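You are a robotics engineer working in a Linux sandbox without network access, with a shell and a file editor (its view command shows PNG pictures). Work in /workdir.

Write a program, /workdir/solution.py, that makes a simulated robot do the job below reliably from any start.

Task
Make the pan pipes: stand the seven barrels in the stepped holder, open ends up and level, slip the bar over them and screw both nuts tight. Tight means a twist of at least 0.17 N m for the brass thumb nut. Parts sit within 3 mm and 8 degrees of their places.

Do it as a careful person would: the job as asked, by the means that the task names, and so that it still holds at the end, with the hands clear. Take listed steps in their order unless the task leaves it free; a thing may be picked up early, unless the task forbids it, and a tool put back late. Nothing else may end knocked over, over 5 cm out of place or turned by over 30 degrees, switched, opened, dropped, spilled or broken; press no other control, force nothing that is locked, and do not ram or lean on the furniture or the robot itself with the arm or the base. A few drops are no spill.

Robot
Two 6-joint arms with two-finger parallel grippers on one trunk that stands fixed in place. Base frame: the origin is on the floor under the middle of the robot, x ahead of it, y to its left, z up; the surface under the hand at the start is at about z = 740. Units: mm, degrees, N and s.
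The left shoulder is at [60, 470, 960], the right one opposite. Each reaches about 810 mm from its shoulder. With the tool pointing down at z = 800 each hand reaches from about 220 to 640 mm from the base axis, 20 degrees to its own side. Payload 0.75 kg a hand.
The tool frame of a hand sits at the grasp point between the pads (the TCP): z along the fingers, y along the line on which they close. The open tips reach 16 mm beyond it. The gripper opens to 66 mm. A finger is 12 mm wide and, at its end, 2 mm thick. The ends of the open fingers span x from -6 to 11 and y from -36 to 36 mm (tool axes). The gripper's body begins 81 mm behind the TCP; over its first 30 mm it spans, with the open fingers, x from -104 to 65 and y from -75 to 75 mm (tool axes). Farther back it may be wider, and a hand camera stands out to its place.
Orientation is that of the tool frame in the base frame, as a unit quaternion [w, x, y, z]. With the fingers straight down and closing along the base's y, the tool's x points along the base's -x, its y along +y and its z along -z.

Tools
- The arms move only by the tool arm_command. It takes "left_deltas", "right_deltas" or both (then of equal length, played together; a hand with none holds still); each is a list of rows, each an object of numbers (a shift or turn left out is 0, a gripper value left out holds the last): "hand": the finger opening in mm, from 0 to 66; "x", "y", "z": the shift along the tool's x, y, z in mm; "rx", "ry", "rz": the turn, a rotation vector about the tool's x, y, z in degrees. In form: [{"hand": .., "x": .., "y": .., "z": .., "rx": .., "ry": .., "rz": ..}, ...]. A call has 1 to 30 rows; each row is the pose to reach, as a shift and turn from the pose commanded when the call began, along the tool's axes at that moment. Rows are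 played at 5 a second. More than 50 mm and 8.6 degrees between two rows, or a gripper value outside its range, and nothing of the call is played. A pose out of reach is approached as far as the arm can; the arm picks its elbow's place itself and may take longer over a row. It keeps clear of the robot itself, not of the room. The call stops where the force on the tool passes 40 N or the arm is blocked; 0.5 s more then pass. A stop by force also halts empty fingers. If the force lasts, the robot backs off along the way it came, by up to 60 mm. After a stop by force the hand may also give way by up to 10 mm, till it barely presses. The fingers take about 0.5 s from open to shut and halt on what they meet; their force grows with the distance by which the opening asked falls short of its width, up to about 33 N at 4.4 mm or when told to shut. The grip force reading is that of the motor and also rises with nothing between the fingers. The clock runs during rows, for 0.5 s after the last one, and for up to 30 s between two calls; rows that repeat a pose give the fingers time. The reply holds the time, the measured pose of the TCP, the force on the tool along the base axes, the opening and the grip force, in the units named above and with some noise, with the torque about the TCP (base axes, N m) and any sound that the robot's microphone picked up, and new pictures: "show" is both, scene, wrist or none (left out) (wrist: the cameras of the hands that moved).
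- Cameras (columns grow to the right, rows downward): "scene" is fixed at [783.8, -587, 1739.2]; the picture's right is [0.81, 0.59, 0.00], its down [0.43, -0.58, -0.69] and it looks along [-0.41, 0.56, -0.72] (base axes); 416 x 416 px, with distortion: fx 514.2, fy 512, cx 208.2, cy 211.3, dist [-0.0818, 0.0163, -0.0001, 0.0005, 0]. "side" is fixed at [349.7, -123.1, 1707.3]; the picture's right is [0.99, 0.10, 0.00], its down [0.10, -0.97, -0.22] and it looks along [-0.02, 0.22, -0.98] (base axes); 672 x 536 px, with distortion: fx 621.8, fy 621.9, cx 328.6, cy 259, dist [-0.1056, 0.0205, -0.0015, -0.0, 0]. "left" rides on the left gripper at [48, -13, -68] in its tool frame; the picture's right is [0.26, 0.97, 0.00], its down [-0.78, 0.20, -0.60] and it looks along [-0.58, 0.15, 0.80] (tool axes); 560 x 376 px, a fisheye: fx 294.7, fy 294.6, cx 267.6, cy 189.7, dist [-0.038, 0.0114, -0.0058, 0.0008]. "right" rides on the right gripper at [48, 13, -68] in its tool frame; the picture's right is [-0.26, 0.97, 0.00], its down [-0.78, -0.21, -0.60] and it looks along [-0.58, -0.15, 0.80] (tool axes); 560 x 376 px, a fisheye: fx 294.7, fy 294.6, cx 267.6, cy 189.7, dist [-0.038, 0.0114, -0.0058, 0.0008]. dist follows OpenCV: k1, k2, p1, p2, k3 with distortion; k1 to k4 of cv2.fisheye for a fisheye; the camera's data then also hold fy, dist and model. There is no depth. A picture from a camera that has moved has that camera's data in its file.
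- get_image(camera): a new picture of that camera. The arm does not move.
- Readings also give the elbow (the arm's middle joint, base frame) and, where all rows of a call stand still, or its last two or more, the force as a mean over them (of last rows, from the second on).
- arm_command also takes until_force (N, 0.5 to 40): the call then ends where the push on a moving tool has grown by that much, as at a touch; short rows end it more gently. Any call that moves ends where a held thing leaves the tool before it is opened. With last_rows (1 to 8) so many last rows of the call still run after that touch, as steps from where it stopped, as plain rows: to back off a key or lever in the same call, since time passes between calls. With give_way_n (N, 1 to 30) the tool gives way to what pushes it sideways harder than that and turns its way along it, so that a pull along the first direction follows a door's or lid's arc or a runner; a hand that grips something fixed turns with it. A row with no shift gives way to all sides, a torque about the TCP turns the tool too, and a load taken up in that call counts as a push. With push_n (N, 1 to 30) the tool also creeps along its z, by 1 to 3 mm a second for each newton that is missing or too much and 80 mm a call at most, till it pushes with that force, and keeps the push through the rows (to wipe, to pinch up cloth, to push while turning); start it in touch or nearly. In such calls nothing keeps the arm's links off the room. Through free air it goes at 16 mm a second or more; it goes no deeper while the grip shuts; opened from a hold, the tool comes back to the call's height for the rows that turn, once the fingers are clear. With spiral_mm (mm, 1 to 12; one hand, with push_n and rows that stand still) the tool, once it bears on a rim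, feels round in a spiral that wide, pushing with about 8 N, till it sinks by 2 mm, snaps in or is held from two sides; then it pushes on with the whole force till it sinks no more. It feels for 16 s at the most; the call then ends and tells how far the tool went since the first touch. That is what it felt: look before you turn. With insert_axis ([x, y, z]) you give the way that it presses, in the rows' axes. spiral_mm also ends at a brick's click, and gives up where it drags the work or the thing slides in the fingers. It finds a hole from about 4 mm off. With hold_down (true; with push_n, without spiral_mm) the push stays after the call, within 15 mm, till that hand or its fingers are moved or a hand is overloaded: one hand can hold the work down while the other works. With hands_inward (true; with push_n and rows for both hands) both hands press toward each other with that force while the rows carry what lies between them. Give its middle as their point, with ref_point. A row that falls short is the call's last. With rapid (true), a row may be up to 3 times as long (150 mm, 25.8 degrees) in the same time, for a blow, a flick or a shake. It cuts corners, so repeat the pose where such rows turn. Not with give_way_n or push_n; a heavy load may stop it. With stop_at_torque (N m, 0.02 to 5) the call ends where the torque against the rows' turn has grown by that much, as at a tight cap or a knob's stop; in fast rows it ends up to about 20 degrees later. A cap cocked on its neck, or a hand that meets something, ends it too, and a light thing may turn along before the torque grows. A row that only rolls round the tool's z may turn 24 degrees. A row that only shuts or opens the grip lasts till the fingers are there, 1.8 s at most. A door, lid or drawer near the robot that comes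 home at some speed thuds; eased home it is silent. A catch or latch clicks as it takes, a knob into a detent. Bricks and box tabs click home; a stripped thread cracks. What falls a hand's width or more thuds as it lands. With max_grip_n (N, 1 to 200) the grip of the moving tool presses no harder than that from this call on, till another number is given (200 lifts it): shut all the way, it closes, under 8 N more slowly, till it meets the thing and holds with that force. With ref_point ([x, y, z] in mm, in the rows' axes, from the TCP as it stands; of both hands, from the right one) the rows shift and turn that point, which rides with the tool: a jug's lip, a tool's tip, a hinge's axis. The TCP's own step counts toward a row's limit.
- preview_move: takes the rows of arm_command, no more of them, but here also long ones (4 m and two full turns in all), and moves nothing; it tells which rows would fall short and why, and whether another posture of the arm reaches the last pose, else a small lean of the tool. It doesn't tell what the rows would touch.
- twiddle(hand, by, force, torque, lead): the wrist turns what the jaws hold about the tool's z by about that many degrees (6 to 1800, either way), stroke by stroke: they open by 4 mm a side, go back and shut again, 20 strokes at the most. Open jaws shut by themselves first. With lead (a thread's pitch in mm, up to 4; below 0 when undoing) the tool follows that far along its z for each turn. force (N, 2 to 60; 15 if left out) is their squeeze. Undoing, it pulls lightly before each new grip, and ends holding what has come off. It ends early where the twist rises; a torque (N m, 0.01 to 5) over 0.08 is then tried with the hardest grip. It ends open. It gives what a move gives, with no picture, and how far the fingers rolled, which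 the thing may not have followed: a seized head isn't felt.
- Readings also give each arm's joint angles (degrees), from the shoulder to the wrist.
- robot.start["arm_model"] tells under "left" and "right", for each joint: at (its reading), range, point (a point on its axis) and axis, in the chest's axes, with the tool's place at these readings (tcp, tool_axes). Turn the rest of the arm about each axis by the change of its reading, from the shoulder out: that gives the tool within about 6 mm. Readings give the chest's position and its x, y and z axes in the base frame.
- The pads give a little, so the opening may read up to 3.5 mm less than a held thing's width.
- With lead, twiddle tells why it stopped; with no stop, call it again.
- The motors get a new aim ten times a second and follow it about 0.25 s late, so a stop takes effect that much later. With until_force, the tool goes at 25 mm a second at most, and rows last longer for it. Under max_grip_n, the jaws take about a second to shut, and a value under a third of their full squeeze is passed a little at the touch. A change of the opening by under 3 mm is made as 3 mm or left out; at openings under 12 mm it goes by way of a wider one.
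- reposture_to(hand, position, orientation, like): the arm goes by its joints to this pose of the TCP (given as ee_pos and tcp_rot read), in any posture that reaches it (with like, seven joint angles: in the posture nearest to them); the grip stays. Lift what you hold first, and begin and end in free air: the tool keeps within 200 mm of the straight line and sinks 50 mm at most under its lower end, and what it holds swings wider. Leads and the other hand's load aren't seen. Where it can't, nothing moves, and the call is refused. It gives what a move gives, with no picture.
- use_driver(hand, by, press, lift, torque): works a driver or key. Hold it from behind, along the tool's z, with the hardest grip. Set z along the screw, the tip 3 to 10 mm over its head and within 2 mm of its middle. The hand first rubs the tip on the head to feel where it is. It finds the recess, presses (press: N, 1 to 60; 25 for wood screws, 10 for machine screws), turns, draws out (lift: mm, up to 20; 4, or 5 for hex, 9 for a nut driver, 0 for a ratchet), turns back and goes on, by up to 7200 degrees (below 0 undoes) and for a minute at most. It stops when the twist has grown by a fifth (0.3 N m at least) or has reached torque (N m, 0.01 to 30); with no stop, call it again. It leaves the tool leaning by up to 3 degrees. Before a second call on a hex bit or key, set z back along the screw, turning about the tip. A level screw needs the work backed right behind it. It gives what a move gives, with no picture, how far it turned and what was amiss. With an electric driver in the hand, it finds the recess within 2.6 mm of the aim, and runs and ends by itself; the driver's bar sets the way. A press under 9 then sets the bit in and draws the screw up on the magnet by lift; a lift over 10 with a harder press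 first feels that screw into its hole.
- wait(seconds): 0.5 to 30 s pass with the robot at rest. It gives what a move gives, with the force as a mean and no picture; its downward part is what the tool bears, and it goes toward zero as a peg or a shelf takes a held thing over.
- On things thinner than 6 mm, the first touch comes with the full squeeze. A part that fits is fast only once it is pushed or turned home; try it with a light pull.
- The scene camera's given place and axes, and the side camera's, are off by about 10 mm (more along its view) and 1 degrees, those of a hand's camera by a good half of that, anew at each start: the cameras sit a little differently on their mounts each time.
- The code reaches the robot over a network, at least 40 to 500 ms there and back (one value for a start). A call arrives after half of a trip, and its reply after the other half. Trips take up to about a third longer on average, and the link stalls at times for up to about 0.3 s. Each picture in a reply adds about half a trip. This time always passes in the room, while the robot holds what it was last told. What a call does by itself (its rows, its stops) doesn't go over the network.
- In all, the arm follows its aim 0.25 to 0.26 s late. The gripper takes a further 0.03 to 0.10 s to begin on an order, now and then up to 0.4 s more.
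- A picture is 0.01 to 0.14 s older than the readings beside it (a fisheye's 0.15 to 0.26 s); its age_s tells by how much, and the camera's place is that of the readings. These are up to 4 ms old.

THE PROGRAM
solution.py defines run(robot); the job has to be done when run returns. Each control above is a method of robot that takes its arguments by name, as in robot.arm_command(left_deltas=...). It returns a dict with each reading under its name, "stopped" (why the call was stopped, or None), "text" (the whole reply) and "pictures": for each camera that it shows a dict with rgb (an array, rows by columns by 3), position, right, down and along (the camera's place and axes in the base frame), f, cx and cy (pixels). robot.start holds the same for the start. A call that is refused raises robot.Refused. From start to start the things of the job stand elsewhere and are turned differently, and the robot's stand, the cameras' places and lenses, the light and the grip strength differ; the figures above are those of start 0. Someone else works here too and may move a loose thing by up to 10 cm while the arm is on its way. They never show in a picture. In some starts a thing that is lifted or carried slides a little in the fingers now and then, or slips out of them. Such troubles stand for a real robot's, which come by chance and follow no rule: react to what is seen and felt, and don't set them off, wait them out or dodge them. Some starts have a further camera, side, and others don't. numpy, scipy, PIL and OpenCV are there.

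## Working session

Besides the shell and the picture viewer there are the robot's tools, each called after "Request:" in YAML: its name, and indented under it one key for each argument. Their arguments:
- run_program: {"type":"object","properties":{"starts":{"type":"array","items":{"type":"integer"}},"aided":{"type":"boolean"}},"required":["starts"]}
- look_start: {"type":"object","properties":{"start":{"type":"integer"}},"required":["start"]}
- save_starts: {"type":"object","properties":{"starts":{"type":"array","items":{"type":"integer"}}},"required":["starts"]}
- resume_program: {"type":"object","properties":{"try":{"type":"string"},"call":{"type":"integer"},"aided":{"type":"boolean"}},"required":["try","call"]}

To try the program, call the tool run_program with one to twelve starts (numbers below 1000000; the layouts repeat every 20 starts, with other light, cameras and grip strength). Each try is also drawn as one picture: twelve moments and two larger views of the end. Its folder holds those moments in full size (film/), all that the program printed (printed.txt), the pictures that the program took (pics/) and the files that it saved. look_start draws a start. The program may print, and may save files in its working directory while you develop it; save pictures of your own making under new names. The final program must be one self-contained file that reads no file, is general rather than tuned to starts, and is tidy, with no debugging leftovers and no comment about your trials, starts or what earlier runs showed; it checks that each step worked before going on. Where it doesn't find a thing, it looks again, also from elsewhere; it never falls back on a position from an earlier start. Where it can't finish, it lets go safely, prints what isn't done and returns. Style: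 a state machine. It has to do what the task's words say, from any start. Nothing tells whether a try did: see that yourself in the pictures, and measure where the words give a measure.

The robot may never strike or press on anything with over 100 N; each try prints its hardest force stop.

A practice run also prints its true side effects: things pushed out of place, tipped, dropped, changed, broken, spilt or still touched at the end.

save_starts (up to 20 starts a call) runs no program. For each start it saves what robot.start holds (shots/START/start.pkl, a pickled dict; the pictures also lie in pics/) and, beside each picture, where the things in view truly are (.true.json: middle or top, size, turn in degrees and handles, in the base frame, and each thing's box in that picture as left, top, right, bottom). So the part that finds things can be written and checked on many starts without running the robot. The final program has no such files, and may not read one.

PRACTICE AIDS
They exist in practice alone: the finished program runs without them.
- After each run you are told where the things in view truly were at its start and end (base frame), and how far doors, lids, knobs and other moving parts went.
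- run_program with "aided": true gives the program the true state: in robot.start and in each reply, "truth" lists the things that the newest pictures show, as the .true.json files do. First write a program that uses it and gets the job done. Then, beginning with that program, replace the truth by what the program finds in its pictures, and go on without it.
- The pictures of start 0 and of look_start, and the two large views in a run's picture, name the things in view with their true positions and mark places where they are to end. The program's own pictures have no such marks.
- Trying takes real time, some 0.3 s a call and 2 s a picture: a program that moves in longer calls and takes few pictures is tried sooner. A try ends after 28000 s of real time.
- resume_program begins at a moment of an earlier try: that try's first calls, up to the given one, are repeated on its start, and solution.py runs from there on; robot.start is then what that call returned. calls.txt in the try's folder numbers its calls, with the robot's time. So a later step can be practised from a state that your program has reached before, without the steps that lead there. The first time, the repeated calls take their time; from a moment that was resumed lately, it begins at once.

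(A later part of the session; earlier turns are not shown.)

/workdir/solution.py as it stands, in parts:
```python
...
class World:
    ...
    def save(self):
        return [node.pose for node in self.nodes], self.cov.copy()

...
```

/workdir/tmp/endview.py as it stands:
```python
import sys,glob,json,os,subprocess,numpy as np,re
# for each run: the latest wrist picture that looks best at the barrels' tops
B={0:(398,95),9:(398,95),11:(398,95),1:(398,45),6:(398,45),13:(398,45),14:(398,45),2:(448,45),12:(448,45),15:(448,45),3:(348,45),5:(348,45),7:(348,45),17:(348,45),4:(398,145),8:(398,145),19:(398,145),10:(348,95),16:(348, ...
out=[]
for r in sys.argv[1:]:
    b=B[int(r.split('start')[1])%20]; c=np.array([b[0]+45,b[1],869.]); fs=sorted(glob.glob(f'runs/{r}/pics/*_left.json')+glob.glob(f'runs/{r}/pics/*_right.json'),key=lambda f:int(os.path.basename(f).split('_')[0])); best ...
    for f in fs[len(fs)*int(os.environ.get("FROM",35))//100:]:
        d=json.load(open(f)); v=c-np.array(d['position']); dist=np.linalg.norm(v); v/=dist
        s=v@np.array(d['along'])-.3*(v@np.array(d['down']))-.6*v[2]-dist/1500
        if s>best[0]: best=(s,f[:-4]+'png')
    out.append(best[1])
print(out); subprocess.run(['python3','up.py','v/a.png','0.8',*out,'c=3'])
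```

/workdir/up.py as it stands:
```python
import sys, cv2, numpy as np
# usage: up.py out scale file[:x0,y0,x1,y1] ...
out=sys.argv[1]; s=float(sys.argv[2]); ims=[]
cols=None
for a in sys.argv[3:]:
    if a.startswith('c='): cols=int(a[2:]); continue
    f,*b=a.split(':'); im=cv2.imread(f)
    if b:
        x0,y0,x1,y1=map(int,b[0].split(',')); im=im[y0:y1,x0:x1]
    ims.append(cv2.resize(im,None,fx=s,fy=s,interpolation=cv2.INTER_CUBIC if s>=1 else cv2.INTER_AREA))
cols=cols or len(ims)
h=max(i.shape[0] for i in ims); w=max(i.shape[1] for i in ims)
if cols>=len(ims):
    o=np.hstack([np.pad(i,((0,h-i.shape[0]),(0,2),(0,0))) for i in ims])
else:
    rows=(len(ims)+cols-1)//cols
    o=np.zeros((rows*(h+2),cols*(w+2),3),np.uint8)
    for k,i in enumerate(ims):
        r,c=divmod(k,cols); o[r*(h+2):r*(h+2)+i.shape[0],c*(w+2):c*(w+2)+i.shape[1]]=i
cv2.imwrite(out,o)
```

View /workdir/v/b.png

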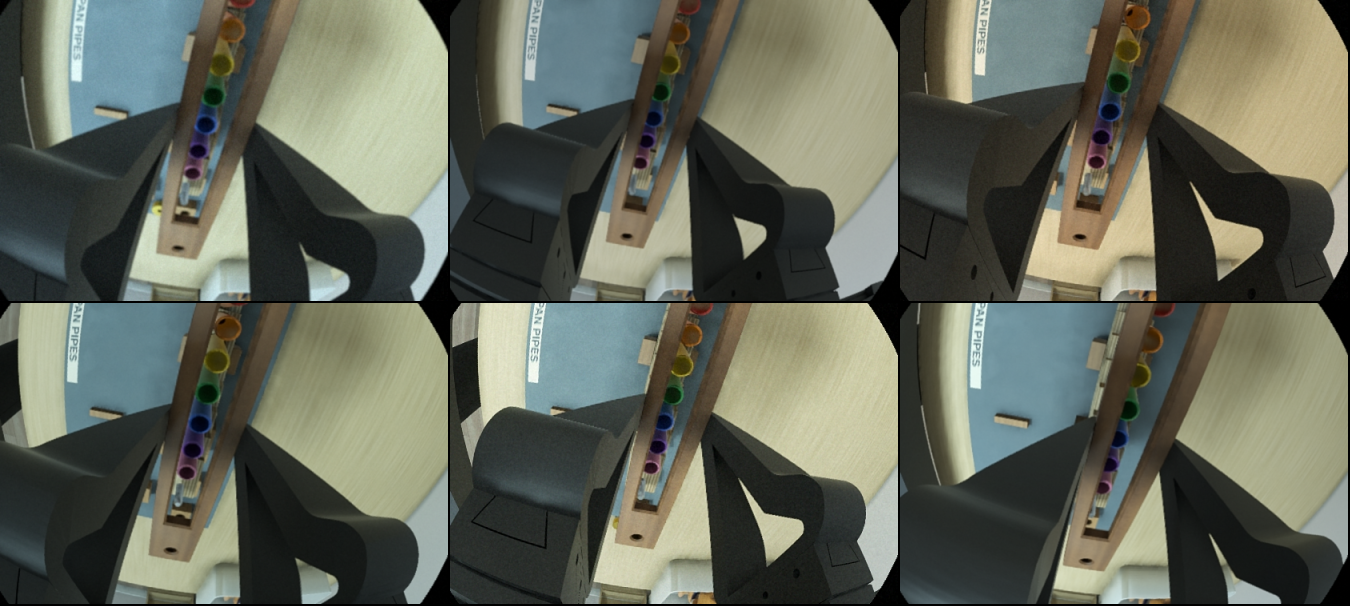

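View /workdir/v/a.png

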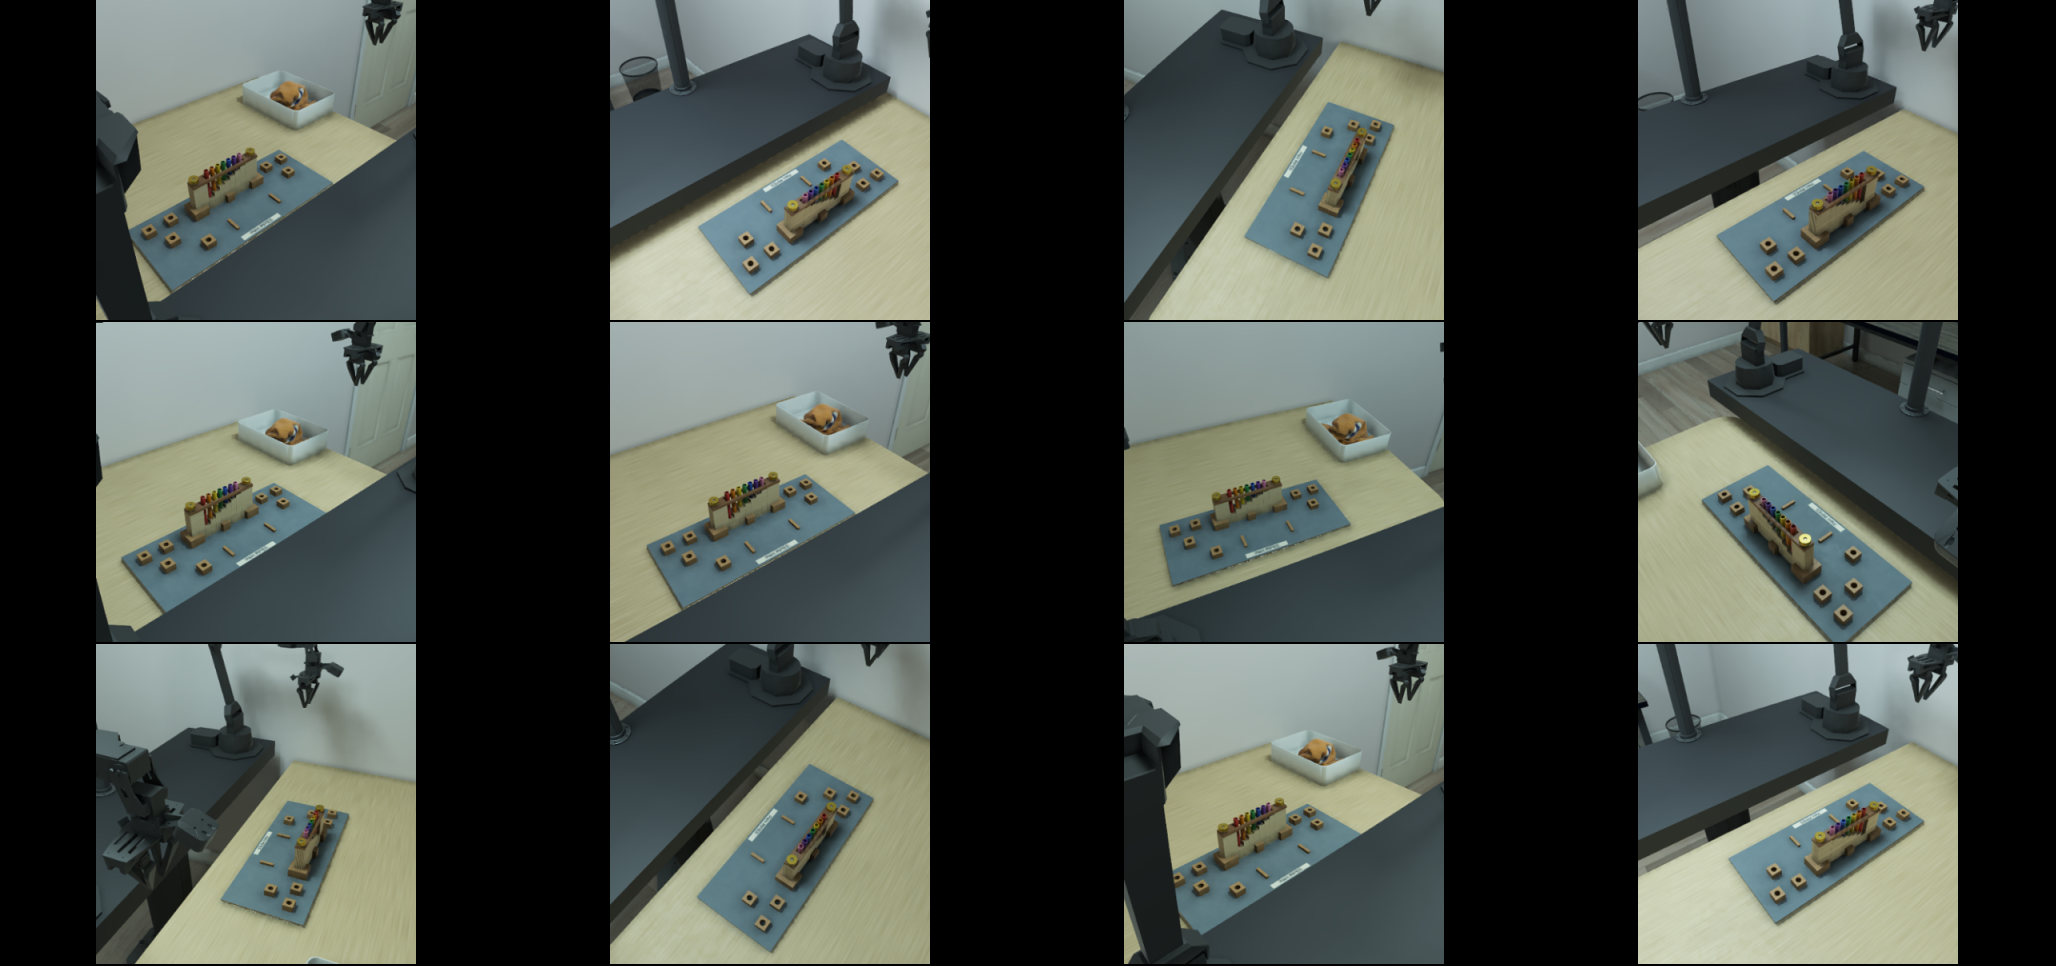

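Request:
run_program:
  starts: [1400,1422,1444,1466,1487,1509,1531,1553,1575,1598]
  aided: false

```text
start 1400: the program ran to its end; ended at 2328 s after 850 calls; force stops 0; side effects: none; picture: runs/043_start1400/film.png
truly, at the start (base frame, mm): red felt pen barrel middle [458.0, 255.0, 806.0], turned -90.0 degrees; orange felt pen barrel middle [398.0, -95.0, 800.0], turned -90.0 degrees; yellow felt pen barrel middle [458.0, -65.0, 794.0], turned -90.0 degrees; green felt pen barrel middle [458.0, 315.0, 792.0], turned -90.0 degrees; blue felt pen barrel middle [338.0, 225.0, 788.0], turned -90.0 degrees; purple felt pen barrel middle [398.0, 285.0, 784.0], turned -90.0 degrees; pink felt pen barrel middle [458.0, -125.0, 780.0], turned -90.0 degrees; slotted brown bar middle [348.0, 75.0, 763.0], turned -90.0 degrees; brass thumb nut middle [492.0, 296.0, 758.0], turned 108.0 degrees; brass thumb nut middle [305.0, -178.0, 753.0], turned 2.0 degrees; stepped pipe holder middle [443.0, 95.0, 806.0], turned -90.0 degrees; pan pipes kit board middle [398.0, 95.0, 758.0], turned -90.0 degrees
truly, at the end (base frame, mm): red felt pen barrel middle [444.0, 146.0, 814.0], turned -105.0 degrees; orange felt pen barrel middle [444.0, 129.0, 820.0], turned -121.0 degrees; yellow felt pen barrel middle [444.0, 112.0, 826.0], turned -136.0 degrees; green felt pen barrel middle [443.0, 95.0, 828.0], turned -45.0 degrees; blue felt pen barrel middle [443.0, 78.0, 832.0], turned 4.0 degrees; purple felt pen barrel middle [443.0, 61.0, 836.0], turned -105.0 degrees; pink felt pen barrel middle [442.0, 44.0, 840.0], turned -105.0 degrees; slotted brown bar middle [443.0, 94.0, 846.0], turned -90.0 degrees; brass thumb nut middle [443.0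, 183.0, 857.0], turned 152.0 degrees; brass thumb nut middle [443.0, 7.0, 857.0], turned -29.0 degrees
left nut: tight; 3 strokes met 0.18 N m, after 6.3 turns
right nut: stopped in row 6 (right hand): the held thing left the tool; the commanded pose is now the measured one
right nut: it slipped out
right nut: stopped in row 6 (left hand): the held thing left the tool; the commanded pose is now the measured one
right nut: it slipped out
right nut: tight; 3 strokes met 0.18 N m, after 6.5 turns
The pan pipes are made.

start 1422: the program ran to its end; ended at 1773 s after 700 calls; force stops 0; side effects: none; picture: runs/043_start1422/film.png
truly, at the start (base frame, mm): red felt pen barrel middle [508.0, 205.0, 806.0], turned -90.0 degrees; orange felt pen barrel middle [448.0, -145.0, 800.0], turned -90.0 degrees; yellow felt pen barrel middle [508.0, -115.0, 794.0], turned -90.0 degrees; green felt pen barrel middle [508.0, 265.0, 792.0], turned -90.0 degrees; blue felt pen barrel middle [388.0, 175.0, 788.0], turned -90.0 degrees; purple felt pen barrel middle [448.0, 235.0, 784.0], turned -90.0 degrees; pink felt pen barrel middle [508.0, -175.0, 780.0], turned -90.0 degrees; slotted brown bar middle [398.0, 25.0, 763.0], turned -90.0 degrees; brass thumb nut middle [409.0, 233.0, 758.0], turned 81.0 degrees; brass thumb nut middle [502.0, -275.0, 747.0], turned 123.0 degrees; stepped pipe holder middle [493.0, 45.0, 806.0], turned -90.0 degrees; pan pipes kit board middle [448.0, 45.0, 758.0], turned -90.0 degrees
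truly, at the end (base frame, mm): red felt pen barrel middle [493.0, 96.0, 814.0], turned -1.0 degrees; orange felt pen barrel middle [493.0, 79.0, 820.0], turned -135.0 degrees; yellow felt pen barrel middle [493.0, 62.0, 826.0], turned -1.0 degrees; green felt pen barrel middle [493.0, 45.0, 828.0], turned -61.0 degrees; blue felt pen barrel middle [493.0, 28.0, 832.0], turned -75.0 degrees; purple felt pen barrel middle [493.0, 11.0, 836.0], turned -75.0 degrees; pink felt pen barrel middle [492.0, -6.0, 840.0], turned -123.0 degrees; slotted brown bar middle [493.0, 45.0, 846.0], turned -90.0 degrees; brass thumb nut middle [493.0, 133.0, 857.0], turned -8.0 degrees; brass thumb nut middle [493.0, -43.0, 857.0], turned -144.0 degrees
left nut: tight; 3 strokes met 0.18 N m, after 6.3 turns
right nut: tight; 3 strokes met 0.18 N m, after 6.3 turns
The pan pipes are made.

start 1444: the program ran to its end; ended at 1830 s after 596 calls; force stops 0; side effects: none; picture: runs/043_start1444/film.png
truly, at the start (base frame, mm): red felt pen barrel middle [458.0, 305.0, 806.0], turned -90.0 degrees; orange felt pen barrel middle [398.0, -45.0, 800.0], turned -90.0 degrees; yellow felt pen barrel middle [458.0, -15.0, 794.0], turned -90.0 degrees; green felt pen barrel middle [458.0, 365.0, 792.0], turned -90.0 degrees; blue felt pen barrel middle [338.0, 275.0, 788.0], turned -90.0 degrees; purple felt pen barrel middle [398.0, 335.0, 784.0], turned -90.0 degrees; pink felt pen barrel middle [458.0, -75.0, 780.0], turned -90.0 degrees; slotted brown bar middle [348.0, 125.0, 763.0], turned -90.0 degrees; brass thumb nut middle [328.0, 345.0, 758.0], turned 90.0 degrees; brass thumb nut middle [378.0, -152.0, 747.0], turned -64.0 degrees; stepped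 pipe holder middle [443.0, 145.0, 806.0], turned -90.0 degrees; pan pipes kit board middle [398.0, 145.0, 758.0], turned -90.0 degrees
truly, at the end (base frame, mm): red felt pen barrel middle [443.0, 196.0, 814.0], turned 44.0 degrees; orange felt pen barrel middle [444.0, 179.0, 820.0], turned 64.0 degrees; yellow felt pen barrel middle [444.0, 162.0, 826.0], turned -135.0 degrees; green felt pen barrel middle [443.0, 145.0, 828.0], turned -54.0 degrees; blue felt pen barrel middle [443.0, 128.0, 832.0], turned 156.0 degrees; purple felt pen barrel middle [443.0, 111.0, 836.0], turned 90.0 degrees; pink felt pen barrel middle [443.0, 95.0, 840.0], turned -136.0 degrees; slotted brown bar middle [443.0, 145.0, 846.0], turned -90.0 degrees; brass thumb nut middle [443.0, 233.0, 857.0], turned 107.0 degrees; brass thumb nut middle [443.0, 57.0, 857.0], turned -178.0 degrees; stepped pipe holder middle [443.0, 145.0, 806.0], turned -90.0 degrees; pan pipes kit board middle [398.0, 145.0, 758.0], turned -90.0 degrees
left nut: tight; 3 strokes met 0.18 N m, after 6.3 turns
right nut: tight; 3 strokes met 0.18 N m, after 6.2 turns
The pan pipes are made.

start 1466: the program ran to its end; ended at 1687 s after 566 calls; force stops 0; side effects: none; picture: runs/043_start1466/film.png
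truly, at the start (base frame, mm): red felt pen barrel middle [458.0, 205.0, 806.0], turned -90.0 degrees; orange felt pen barrel middle [398.0, -145.0, 800.0], turned -90.0 degrees; yellow felt pen barrel middle [458.0, -115.0, 794.0], turned -90.0 degrees; green felt pen barrel middle [458.0, 265.0, 792.0], turned -90.0 degrees; blue felt pen barrel middle [338.0, 175.0, 788.0], turned -90.0 degrees; purple felt pen barrel middle [398.0, 235.0, 784.0], turned -90.0 degrees; pink felt pen barrel middle [458.0, -175.0, 780.0], turned -90.0 degrees; slotted brown bar middle [348.0, 25.0, 763.0], turned -90.0 degrees; brass thumb nut middle [308.0, 241.0, 758.0], turned -19.0 degrees; brass thumb nut middle [492.0, -214.0, 758.0], turned -123.0 degrees; stepped pipe holder middle [443.0, 45.0, 806.0], turned -90.0 degrees; pan pipes kit board middle [398.0, 45.0, 758.0], turned -90.0 degrees
truly, at the end (base frame, mm): red felt pen barrel middle [443.0, 96.0, 814.0], turned 2.0 degrees; orange felt pen barrel middle [443.0, 79.0, 820.0], turned -152.0 degrees; yellow felt pen barrel middle [443.0, 62.0, 826.0], turned 31.0 degrees; green felt pen barrel middle [443.0, 45.0, 828.0], turned -60.0 degrees; blue felt pen barrel middle [443.0, 28.0, 832.0], turned 9.0 degrees; purple felt pen barrel middle [442.0, 11.0, 836.0], turned -75.0 degrees; pink felt pen barrel middle [443.0, -6.0, 840.0], turned 40.0 degrees; slotted brown bar middle [443.0, 45.0, 846.0], turned -90.0 degrees; brass thumb nut middle [443.0, 133.0, 857.0], turned 111.0 degrees; brass thumb nut middle [443.0, -43.0, 857.0], turned 65.0 degrees; orange t-shirt middle [694.0, -444.0, 776.0], its own corners (two of the hem, then the upper outer ends) [[698.0, -523.0, 745.0], [690.0, -451.0, 745.0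], [792.0, -394.0, 745.0], [617.0, -499.0, 745.0]], the middle of its top edge [717.0, -360.0, 749.0], 20% lying open; white washing tub middle [703.0, -447.0, 780.0], turned 0.0 degrees
left nut: tight; 3 strokes met 0.18 N m, after 6.3 turns
right nut: tight; 3 strokes met 0.18 N m, after 6.4 turns
The pan pipes are made.

start 1487: the program ran to its end; ended at 1654 s after 598 calls; force stops 0; side effects: none; picture: runs/043_start1487/film.png
truly, at the start (base frame, mm): red felt pen barrel middle [408.0, 205.0, 806.0], turned -90.0 degrees; orange felt pen barrel middle [348.0, -145.0, 800.0], turned -90.0 degrees; yellow felt pen barrel middle [408.0, -115.0, 794.0], turned -90.0 degrees; green felt pen barrel middle [408.0, 265.0, 792.0], turned -90.0 degrees; blue felt pen barrel middle [288.0, 175.0, 788.0], turned -90.0 degrees; purple felt pen barrel middle [348.0, 235.0, 784.0], turned -90.0 degrees; pink felt pen barrel middle [408.0, -175.0, 780.0], turned -90.0 degrees; slotted brown bar middle [298.0, 25.0, 763.0], turned -90.0 degrees; brass thumb nut middle [278.0, 245.0, 758.0], turned 90.0 degrees; brass thumb nut middle [448.0, -211.0, 758.0], turned 171.0 degrees; stepped pipe holder middle [393.0, 45.0, 806.0], turned -90.0 degrees; pan pipes kit board middle [348.0, 45.0, 758.0], turned -90.0 degrees
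truly, at the end (base frame, mm): red felt pen barrel middle [394.0, 96.0, 814.0], turned -75.0 degrees; orange felt pen barrel middle [393.0, 79.0, 820.0], turned -152.0 degrees; yellow felt pen barrel middle [393.0, 62.0, 826.0], turned -155.0 degrees; green felt pen barrel middle [393.0, 45.0, 828.0], turned -65.0 degrees; blue felt pen barrel middle [393.0, 28.0, 832.0], turned 55.0 degrees; purple felt pen barrel middle [392.0, 10.0, 836.0], turned -96.0 degrees; pink felt pen barrel middle [393.0, -6.0, 840.0], turned -89.0 degrees; slotted brown bar middle [393.0, 44.0, 846.0], turned -90.0 degrees; brass thumb nut middle [393.0, 133.0, 857.0], turned 166.0 degrees; brass thumb nut middle [393.0, -43.0, 857.0], turned -65.0 degrees; orange t-shirt middle [644.0, -444.0, 776.0], its own corners (two of the hem, then the upper outer ends) [[648.0, -523.0, 745.0], [640.0, -451.0, 745.0], [742.0, -394.0, 745.0], [567.0, -499.0, 745.0]], the middle of its top edge [667.0, -360.0, 749.0], 20% lying open; white washing tub middle [653.0, -447.0, 780.0], turned 0.0 degrees
left nut: tight; 3 strokes met 0.18 N m, after 6.2 turns
right nut: it is not where it should be
right nut: tight; 3 strokes met 0.18 N m, after 6.3 turns
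The pan pipes are made.

start 1509: the program ran to its end; ended at 2362 s after 831 calls; force stops 0; side effects: none; picture: runs/043_start1509/film.png
truly, at the start (base frame, mm): red felt pen barrel middle [458.0, 255.0, 806.0], turned -90.0 degrees; orange felt pen barrel middle [398.0, -95.0, 800.0], turned -90.0 degrees; yellow felt pen barrel middle [458.0, -65.0, 794.0], turned -90.0 degrees; green felt pen barrel middle [458.0, 315.0, 792.0], turned -90.0 degrees; blue felt pen barrel middle [338.0, 225.0, 788.0], turned -90.0 degrees; purple felt pen barrel middle [398.0, 285.0, 784.0], turned -90.0 degrees; pink felt pen barrel middle [458.0, -125.0, 780.0], turned -90.0 degrees; slotted brown bar middle [348.0, 75.0, 763.0], turned -90.0 degrees; brass thumb nut middle [290.0, 248.0, 758.0], turned -175.0 degrees; brass thumb nut middle [321.0, -154.0, 758.0], turned -110.0 degrees; stepped pipe holder middle [443.0, 95.0, 806.0], turned -90.0 degrees; pan pipes kit board middle [398.0, 95.0, 758.0], turned -90.0 degrees
truly, at the end (base frame, mm): red felt pen barrel middle [444.0, 147.0, 814.0], turned 45.0 degrees; orange felt pen barrel middle [444.0, 129.0, 820.0], turned -115.0 degrees; yellow felt pen barrel middle [443.0, 112.0, 826.0], turned -164.0 degrees; green felt pen barrel middle [443.0, 95.0, 828.0], turned -116.0 degrees; blue felt pen barrel middle [443.0, 79.0, 832.0], turned 171.0 degrees; purple felt pen barrel middle [442.0, 62.0, 836.0], turned -105.0 degrees; pink felt pen barrel middle [443.0, 45.0, 840.0], turned -135.0 degrees; slotted brown bar middle [443.0, 94.0, 846.0], turned -90.0 degrees; brass thumb nut middle [443.0, 183.0, 857.0], turned 21.0 degrees; brass thumb nut middle [443.0, 7.0, 857.0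], turned -1.0 degrees
left nut: stopped in row 13 (left hand): the held thing left the tool; the commanded pose is now the measured one
left nut: it slipped out
left nut: stopped in row 9 (left hand): the held thing left the tool; the commanded pose is now the measured one
left nut: it slipped out
left nut: tight; 3 strokes met 0.18 N m, after 6.3 turns
right nut: tight; 3 strokes met 0.18 N m, after 6.7 turns
The pan pipes are made.

start 1531: the program ran to its end; ended at 1820 s after 692 calls; force stops 0; side effects: none; picture: runs/043_start1531/film.png
truly, at the start (base frame, mm): red felt pen barrel middle [458.0, 255.0, 806.0], turned -90.0 degrees; orange felt pen barrel middle [398.0, -95.0, 800.0], turned -90.0 degrees; yellow felt pen barrel middle [458.0, -65.0, 794.0], turned -90.0 degrees; green felt pen barrel middle [458.0, 315.0, 792.0], turned -90.0 degrees; blue felt pen barrel middle [338.0, 225.0, 788.0], turned -90.0 degrees; purple felt pen barrel middle [398.0, 285.0, 784.0], turned -90.0 degrees; pink felt pen barrel middle [458.0, -125.0, 780.0], turned -90.0 degrees; slotted brown bar middle [348.0, 75.0, 763.0], turned -90.0 degrees; brass thumb nut middle [297.0, 251.0, 758.0], turned -24.0 degrees; brass thumb nut middle [453.0, -175.0, 751.0], turned 18.0 degrees; stepped pipe holder middle [443.0, 95.0, 806.0], turned -90.0 degrees; pan pipes kit board middle [398.0, 95.0, 758.0], turned -90.0 degrees
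truly, at the end (base frame, mm): red felt pen barrel middle [444.0, 147.0, 814.0], turned -135.0 degrees; orange felt pen barrel middle [443.0, 130.0, 820.0], turned -121.0 degrees; yellow felt pen barrel middle [443.0, 113.0, 826.0], turned -166.0 degrees; green felt pen barrel middle [443.0, 96.0, 828.0], turned 122.0 degrees; blue felt pen barrel middle [443.0, 79.0, 832.0], turned 4.0 degrees; purple felt pen barrel middle [443.0, 62.0, 836.0], turned -105.0 degrees; pink felt pen barrel middle [443.0, 45.0, 840.0], turned -135.0 degrees; slotted brown bar middle [444.0, 95.0, 846.0], turned -90.0 degrees; brass thumb nut middle [443.0, 183.0, 857.0], turned -155.0 degrees; brass thumb nut middle [443.0, 7.0, 857.0], turned 177.0 degrees; orange t-shirt middle [694.0, -394.0, 776.0], its own corners (two of the hem, then the upper outer ends) [[698.0, -473.0, 745.0], [690.0, -401.0, 745.0], [792.0, -345.0, 745.0], [617.0, -449.0, 745.0]], the middle of its top edge [717.0, -310.0, 749.0], 20% lying open
green: it did not go in
left nut: tight; 3 strokes met 0.18 N m, after 6.3 turns
right nut: tight; 3 strokes met 0.18 N m, after 6.5 turns
The pan pipes are made.

start 1553: the program ran to its end; ended at 1646 s after 665 calls; force stops 0; side effects: none; picture: runs/043_start1553/film.png
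truly, at the start (base frame, mm): red felt pen barrel middle [458.0, 205.0, 806.0], turned -90.0 degrees; orange felt pen barrel middle [398.0, -145.0, 800.0], turned -90.0 degrees; yellow felt pen barrel middle [458.0, -115.0, 794.0], turned -90.0 degrees; green felt pen barrel middle [458.0, 265.0, 792.0], turned -90.0 degrees; blue felt pen barrel middle [338.0, 175.0, 788.0], turned -90.0 degrees; purple felt pen barrel middle [398.0, 235.0, 784.0], turned -90.0 degrees; pink felt pen barrel middle [458.0, -175.0, 780.0], turned -90.0 degrees; slotted brown bar middle [348.0, 25.0, 763.0], turned -90.0 degrees; brass thumb nut middle [499.0, 187.0, 758.0], turned 94.0 degrees; brass thumb nut middle [424.0, -210.0, 758.0], turned -88.0 degrees; stepped pipe holder middle [443.0, 45.0, 806.0], turned -90.0 degrees; pan pipes kit board middle [398.0, 45.0, 758.0], turned -90.0 degrees
truly, at the end (base frame, mm): red felt pen barrel middle [443.0, 96.0, 814.0], turned 2.0 degrees; orange felt pen barrel middle [443.0, 78.0, 820.0], turned -152.0 degrees; yellow felt pen barrel middle [443.0, 61.0, 826.0], turned -92.0 degrees; green felt pen barrel middle [443.0, 44.0, 828.0], turned -75.0 degrees; blue felt pen barrel middle [443.0, 27.0, 832.0], turned -15.0 degrees; purple felt pen barrel middle [443.0, 10.0, 836.0], turned -75.0 degrees; pink felt pen barrel middle [443.0, -7.0, 840.0], turned -136.0 degrees; slotted brown bar middle [443.0, 45.0, 846.0], turned -90.0 degrees; brass thumb nut middle [443.0, 133.0, 857.0], turned -151.0 degrees; brass thumb nut middle [443.0, -43.0, 857.0], turned 114.0 degrees; orange t-shirt middle [694.0, -444.0, 776.0], its own corners (two of the hem, then the upper outer ends) [[698.0, -523.0, 745.0], [690.0, -451.0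, 745.0], [792.0, -395.0, 745.0], [617.0, -499.0, 745.0]], the middle of its top edge [717.0, -360.0, 749.0], 20% lying open
orange: it did not go in
left nut: tight; 3 strokes met 0.18 N m, after 6.3 turns
right nut: tight; 3 strokes met 0.18 N m, after 6.4 turns
The pan pipes are made.

start 1575: the program ran to its end; ended at 1734 s after 670 calls; force stops 0; side effects: none; picture: runs/043_start1575/film.png
truly, at the start (base frame, mm): red felt pen barrel middle [508.0, 205.0, 806.0], turned -90.0 degrees; orange felt pen barrel middle [448.0, -145.0, 800.0], turned -90.0 degrees; yellow felt pen barrel middle [508.0, -115.0, 794.0], turned -90.0 degrees; green felt pen barrel middle [508.0, 265.0, 792.0], turned -90.0 degrees; blue felt pen barrel middle [388.0, 175.0, 788.0], turned -90.0 degrees; purple felt pen barrel middle [448.0, 235.0, 784.0], turned -90.0 degrees; pink felt pen barrel middle [508.0, -175.0, 780.0], turned -90.0 degrees; slotted brown bar middle [398.0, 25.0, 763.0], turned -90.0 degrees; brass thumb nut middle [349.0, 187.0, 758.0], turned 13.0 degrees; brass thumb nut middle [435.0, -183.0, 758.0], turned 137.0 degrees; stepped pipe holder middle [493.0, 45.0, 806.0], turned -90.0 degrees; pan pipes kit board middle [448.0, 45.0, 758.0], turned -90.0 degrees
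truly, at the end (base frame, mm): red felt pen barrel middle [493.0, 96.0, 814.0], turned -3.0 degrees; orange felt pen barrel middle [493.0, 79.0, 820.0], turned -135.0 degrees; yellow felt pen barrel middle [493.0, 61.0, 826.0], turned -135.0 degrees; green felt pen barrel middle [493.0, 44.0, 828.0], turned -63.0 degrees; blue felt pen barrel middle [493.0, 28.0, 832.0], turned -45.0 degrees; purple felt pen barrel middle [493.0, 11.0, 836.0], turned -45.0 degrees; pink felt pen barrel middle [493.0, -6.0, 840.0], turned -134.0 degrees; slotted brown bar middle [494.0, 45.0, 846.0], turned -90.0 degrees; brass thumb nut middle [493.0, 133.0, 857.0], turned 93.0 degrees; brass thumb nut middle [493.0, -43.0, 857.0], turned 51.0 degrees
left nut: tight; 3 strokes met 0.18 N m, after 6.3 turns
right nut: tight; 3 strokes met 0.18 N m, after 6.2 turns
The pan pipes are made.

start 1598: the program ran to its end; ended at 1602 s after 587 calls; force stops 0; side effects: none; picture: runs/043_start1598/film.png
truly, at the start (base frame, mm): red felt pen barrel middle [408.0, 255.0, 806.0], turned -90.0 degrees; orange felt pen barrel middle [348.0, -95.0, 800.0], turned -90.0 degrees; yellow felt pen barrel middle [408.0, -65.0, 794.0], turned -90.0 degrees; green felt pen barrel middle [408.0, 315.0, 792.0], turned -90.0 degrees; blue felt pen barrel middle [288.0, 225.0, 788.0], turned -90.0 degrees; purple felt pen barrel middle [348.0, 285.0, 784.0], turned -90.0 degrees; pink felt pen barrel middle [408.0, -125.0, 780.0], turned -90.0 degrees; slotted brown bar middle [298.0, 75.0, 763.0], turned -90.0 degrees; brass thumb nut middle [278.0, 295.0, 758.0], turned 90.0 degrees; brass thumb nut middle [386.0, -222.0, 747.0], turned 83.0 degrees; stepped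 pipe holder middle [393.0, 95.0, 806.0], turned -90.0 degrees; pan pipes kit board middle [348.0, 95.0, 758.0], turned -90.0 degrees
truly, at the end (base frame, mm): red felt pen barrel middle [393.0, 147.0, 814.0], turned -105.0 degrees; orange felt pen barrel middle [393.0, 130.0, 820.0], turned -105.0 degrees; yellow felt pen barrel middle [393.0, 113.0, 826.0], turned -135.0 degrees; green felt pen barrel middle [393.0, 96.0, 828.0], turned -54.0 degrees; blue felt pen barrel middle [393.0, 79.0, 832.0], turned 14.0 degrees; purple felt pen barrel middle [393.0, 61.0, 836.0], turned -75.0 degrees; pink felt pen barrel middle [393.0, 44.0, 840.0], turned -117.0 degrees; slotted brown bar middle [393.0, 95.0, 846.0], turned -90.0 degrees; brass thumb nut middle [393.0, 183.0, 857.0], turned 64.0 degrees; brass thumb nut middle [393.0, 7.0, 857.0], turned -105.0 degrees; orange t-shirt middle [644.0, -394.0, 776.0], its own corners (two of the hem, then the upper outer ends) [[648.0, -473.0, 745.0], [640.0, -401.0, 745.0], [742.0, -345.0, 745.0], [567.0, -449.0, 745.0]], the middle of its top edge [667.0, -310.0, 749.0], 20% lying open; white washing tub middle [653.0, -397.0, 780.0], turned 0.0 degrees
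left nut: tight; 3 strokes met 0.18 N m, after 6.4 turns
right nut: tight; 3 strokes met 0.18 N m, after 6.3 turns
The pan pipes are made.
```

```bash
cd /workdir; R=$(ls -d runs/043_start* | sed 's/runs\///'); FROM=38 python3 tmp/endview.py $R >/dev/null; cp v/a.png v/b.png; python3 - <<'EOF'
import glob, os
from PIL import Image
fs=[sorted(glob.glob(d+'/film/11_*'))[0] for d in sorted(glob.glob('runs/043_start*'))]
o=Image.new('RGB',(400*5,800))
for i,f in enumerate(fs): o.paste(Image.open(f).convert('RGB').resize((400,400)),(400*(i%5),400*(i//5)))
o.save('v/a.png')
EOF
for r in 1400 1509; do ls runs/043_start$r/pics/*.png | sed 's/.*\///' | sort -n | awk -F_ '$1>330' | tr '\n' ' '; echo; echo; done; cmp solution.py old/final_041.py && cmp solution.py runs/043_start1598/solution.py && echo same; grep -n "#" solution.py
```

```text
345_left.png 358_left.png 371_left.png 384_left.png 397_left.png 407_left.png 416_left.png 426_left.png 435_left.png 444_left.png 457_right.png 458_right.png 459_right.png 460_right.png 462_right.png 467_left.png 471_right.png 483_right.png 486_right.png 487_right.png 490_right.png 499_right.png 505_right.png 508_right.png 510_right.png 514_left.png 517_left.png 527_left.png 533_left.png 535_left.png 537_left.png 539_left.png 542_left.png 553_left.png 559_left.png 561_left.png 563_left.png 564_left.png 567_left.png 577_left.png 580_right.png 582_left.png 585_left.png 596_left.png 602_left.png 604_left.png 606_left.png 607_left.png 612_left.png 622_left.png 628_left.png 630_left.png 632_left.png 633_left.png 636_left.png 646_left.png 652_left.png 660_left.png 662_left.png 666_right.png 677_right.png 686_right.png 696_right.png 705_right.png 715_right.png 725_right.png 735_right.png 744_right.png 756_right.png 766_right.png 776_right.png 786_right.png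 796_right.png 806_right.png 816_right.png 825_right.png 835_right.png 846_right.png 856_left.png 864_left.png 872_left.png 883_left.png 892_left.png 900_left.png 910_left.png 

331_left.png 333_left.png 334_left.png 337_left.png 339_left.png 341_left.png 351_left.png 357_left.png 359_left.png 362_left.png 364_left.png 366_left.png 377_left.png 383_left.png 385_left.png 386_left.png 389_left.png 391_left.png 400_left.png 402_left.png 405_left.png 407_left.png 415_left.png 419_left.png 424_left.png 426_left.png 428_left.png 441_left.png 453_left.png 466_left.png 479_left.png 493_left.png 505_left.png 518_left.png 530_left.png 539_left.png 547_left.png 557_left.png 567_left.png 577_right.png 578_right.png 580_right.png 584_left.png 588_right.png 598_right.png 603_right.png 610_right.png 612_right.png 613_right.png 623_right.png 632_right.png 642_right.png 653_right.png 661_right.png 670_right.png 681_right.png 689_right.png 699_right.png 708_right.png 719_right.png 728_right.png 737_right.png 747_right.png 758_right.png 768_right.png 778_right.png 788_right.png 799_left.png 808_left.png 817_left.png 827_left.png 836_left.png 847_left.png 855_left.png 865_left.png 873_left.png 883_left.png 893_left.png 

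same
18:# ---------------------------------------------------------------- geometry
194:# ---------------------------------------------------------------- finding modelled edges in pictures
390:# ---------------------------------------------------------------- the kit
392:# Lengths in mm, in the board's frame: the origin is on the table under its middle. A barrel is (length, x, y).
493:# ---------------------------------------------------------------- what is known, and how well
658:# ---------------------------------------------------------------- finding a loose part by its colour
789:# ---------------------------------------------------------------- one arm
1003:# ---------------------------------------------------------------- choosing hand poses
1300:# ---------------------------------------------------------------- moving about and looking
1524:# ---------------------------------------------------------------- the job
```

View /workdir/v/a.png

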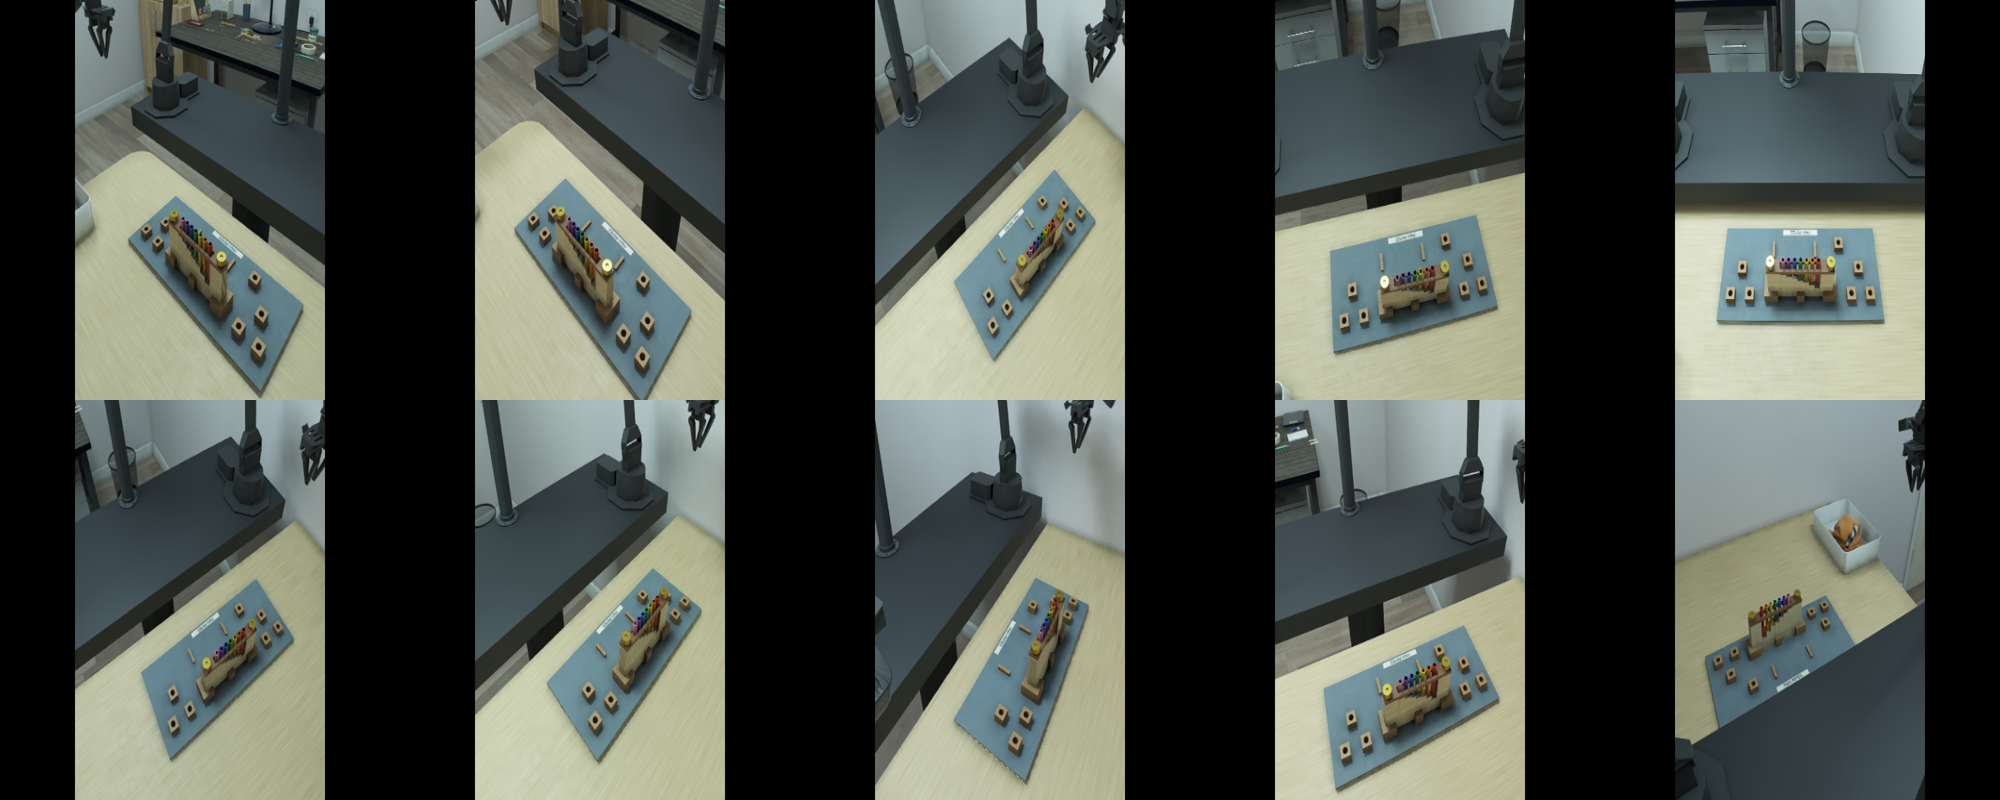

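View /workdir/v/b.png

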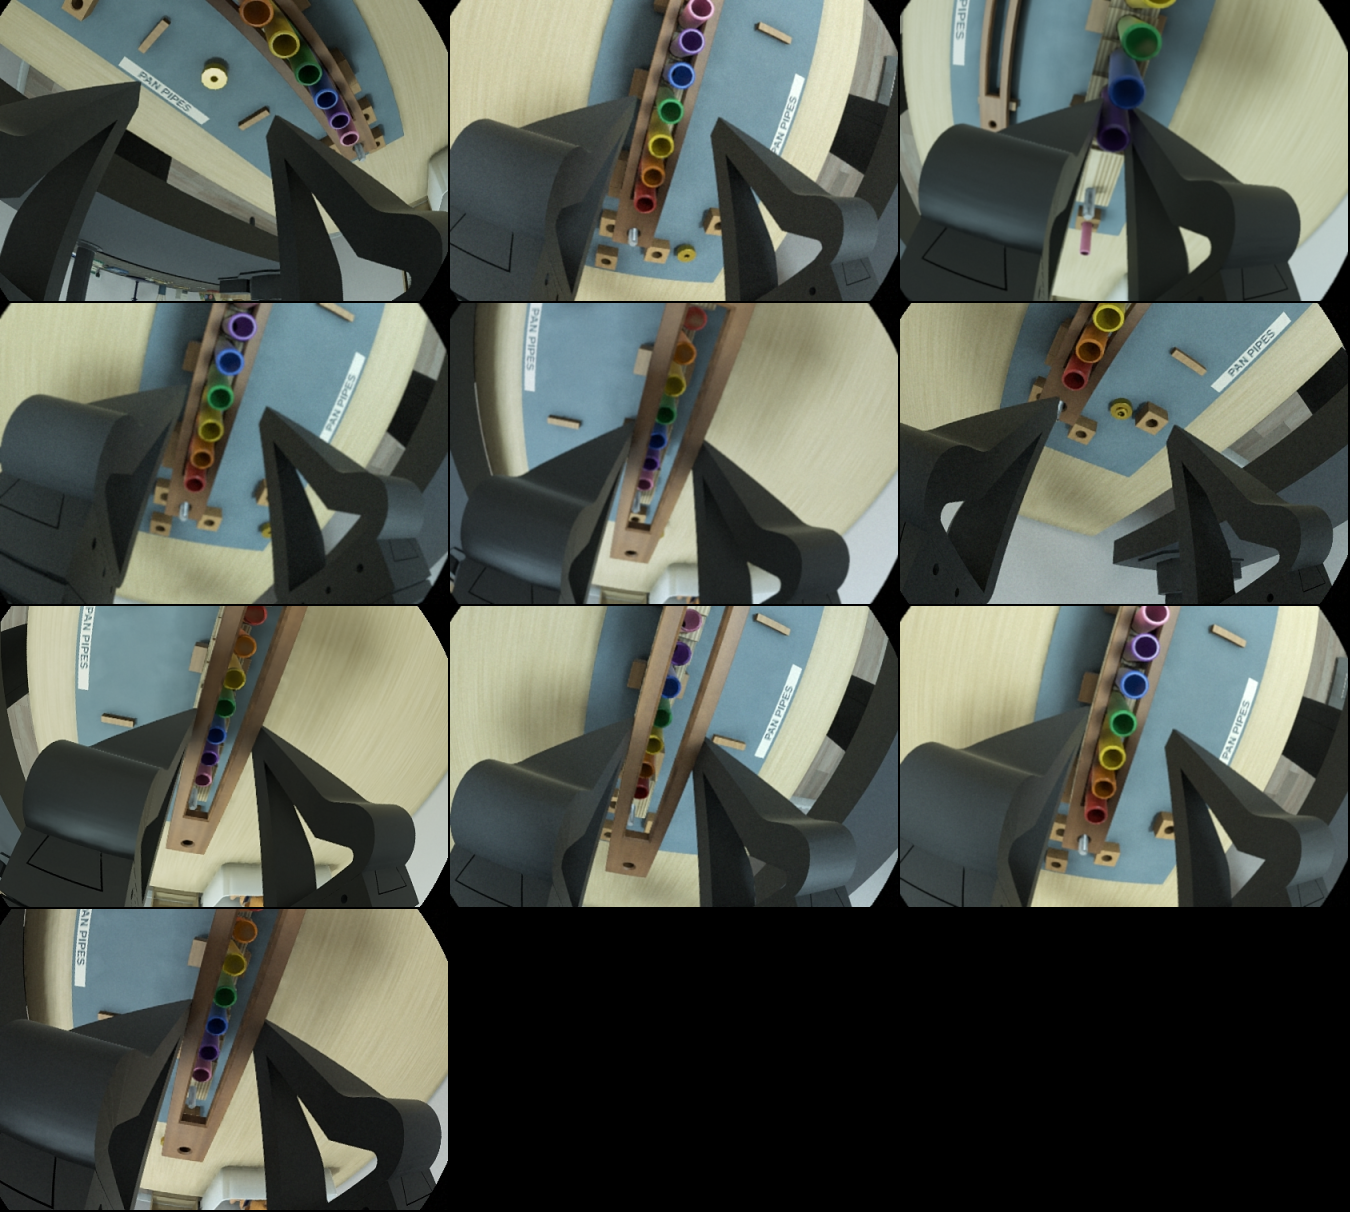

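```bash
cd /workdir; P=runs/043_start1400/pics; Q=runs/043_start1509/pics; python3 up.py v/a.png 0.9 $P/666_right.png $P/846_right.png $P/910_left.png $Q/428_left.png $Q/567_left.png $Q/893_left.png c=3; sed -n 1,17p solution.py; grep -c "" solution.py
```

```text
"""Make the pan pipes: seven barrels into the stepped holder, the bar over them, both thumb nuts tight.

The shapes of the kit are known; where it stands, and where the hands truly are, is learnt by laying those shapes over
the hand cameras' pictures. The state machine is the class Job, at the end.
"""
import collections
import itertools
import math

import cv2
import numpy as np
from scipy.spatial.transform import Rotation

DEG = math.pi / 180
UP = np.array([0, 0, 1.0])


1864
```

View /workdir/v/a.png

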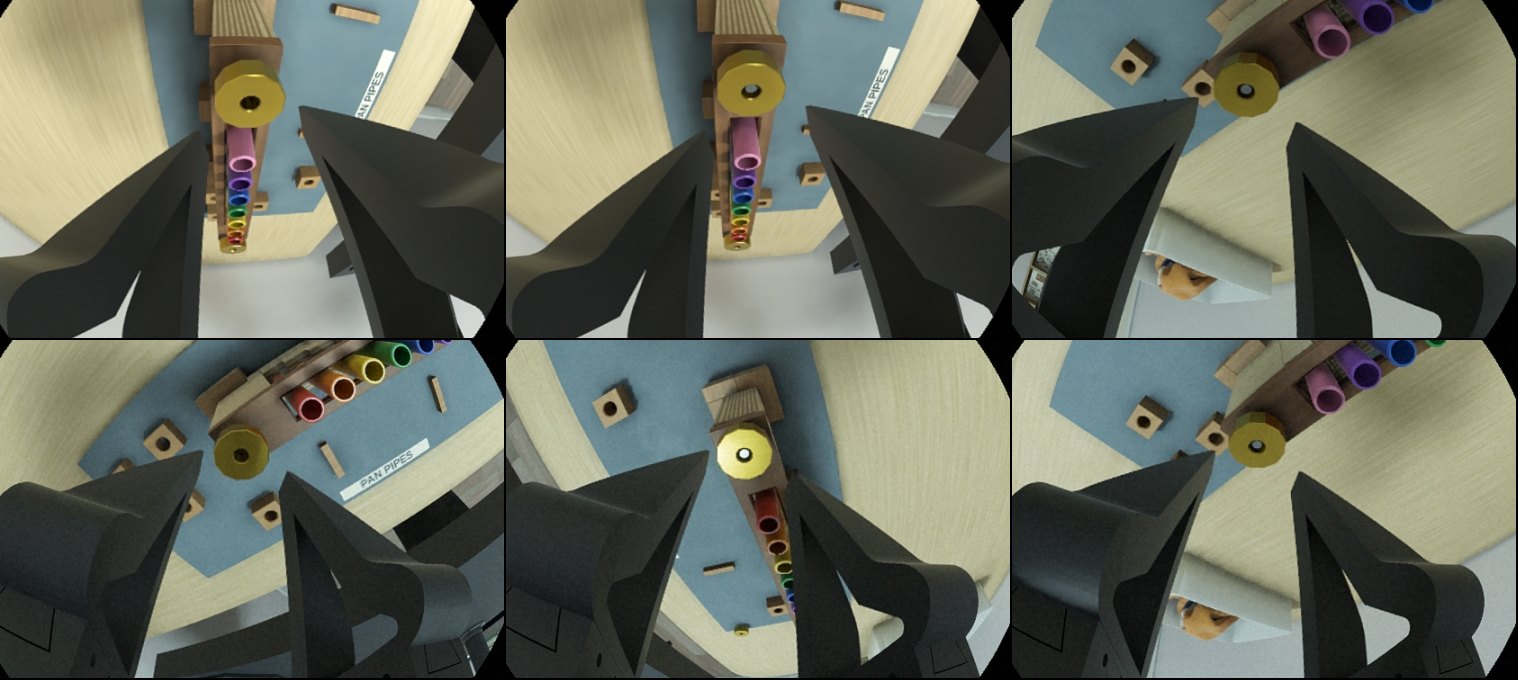

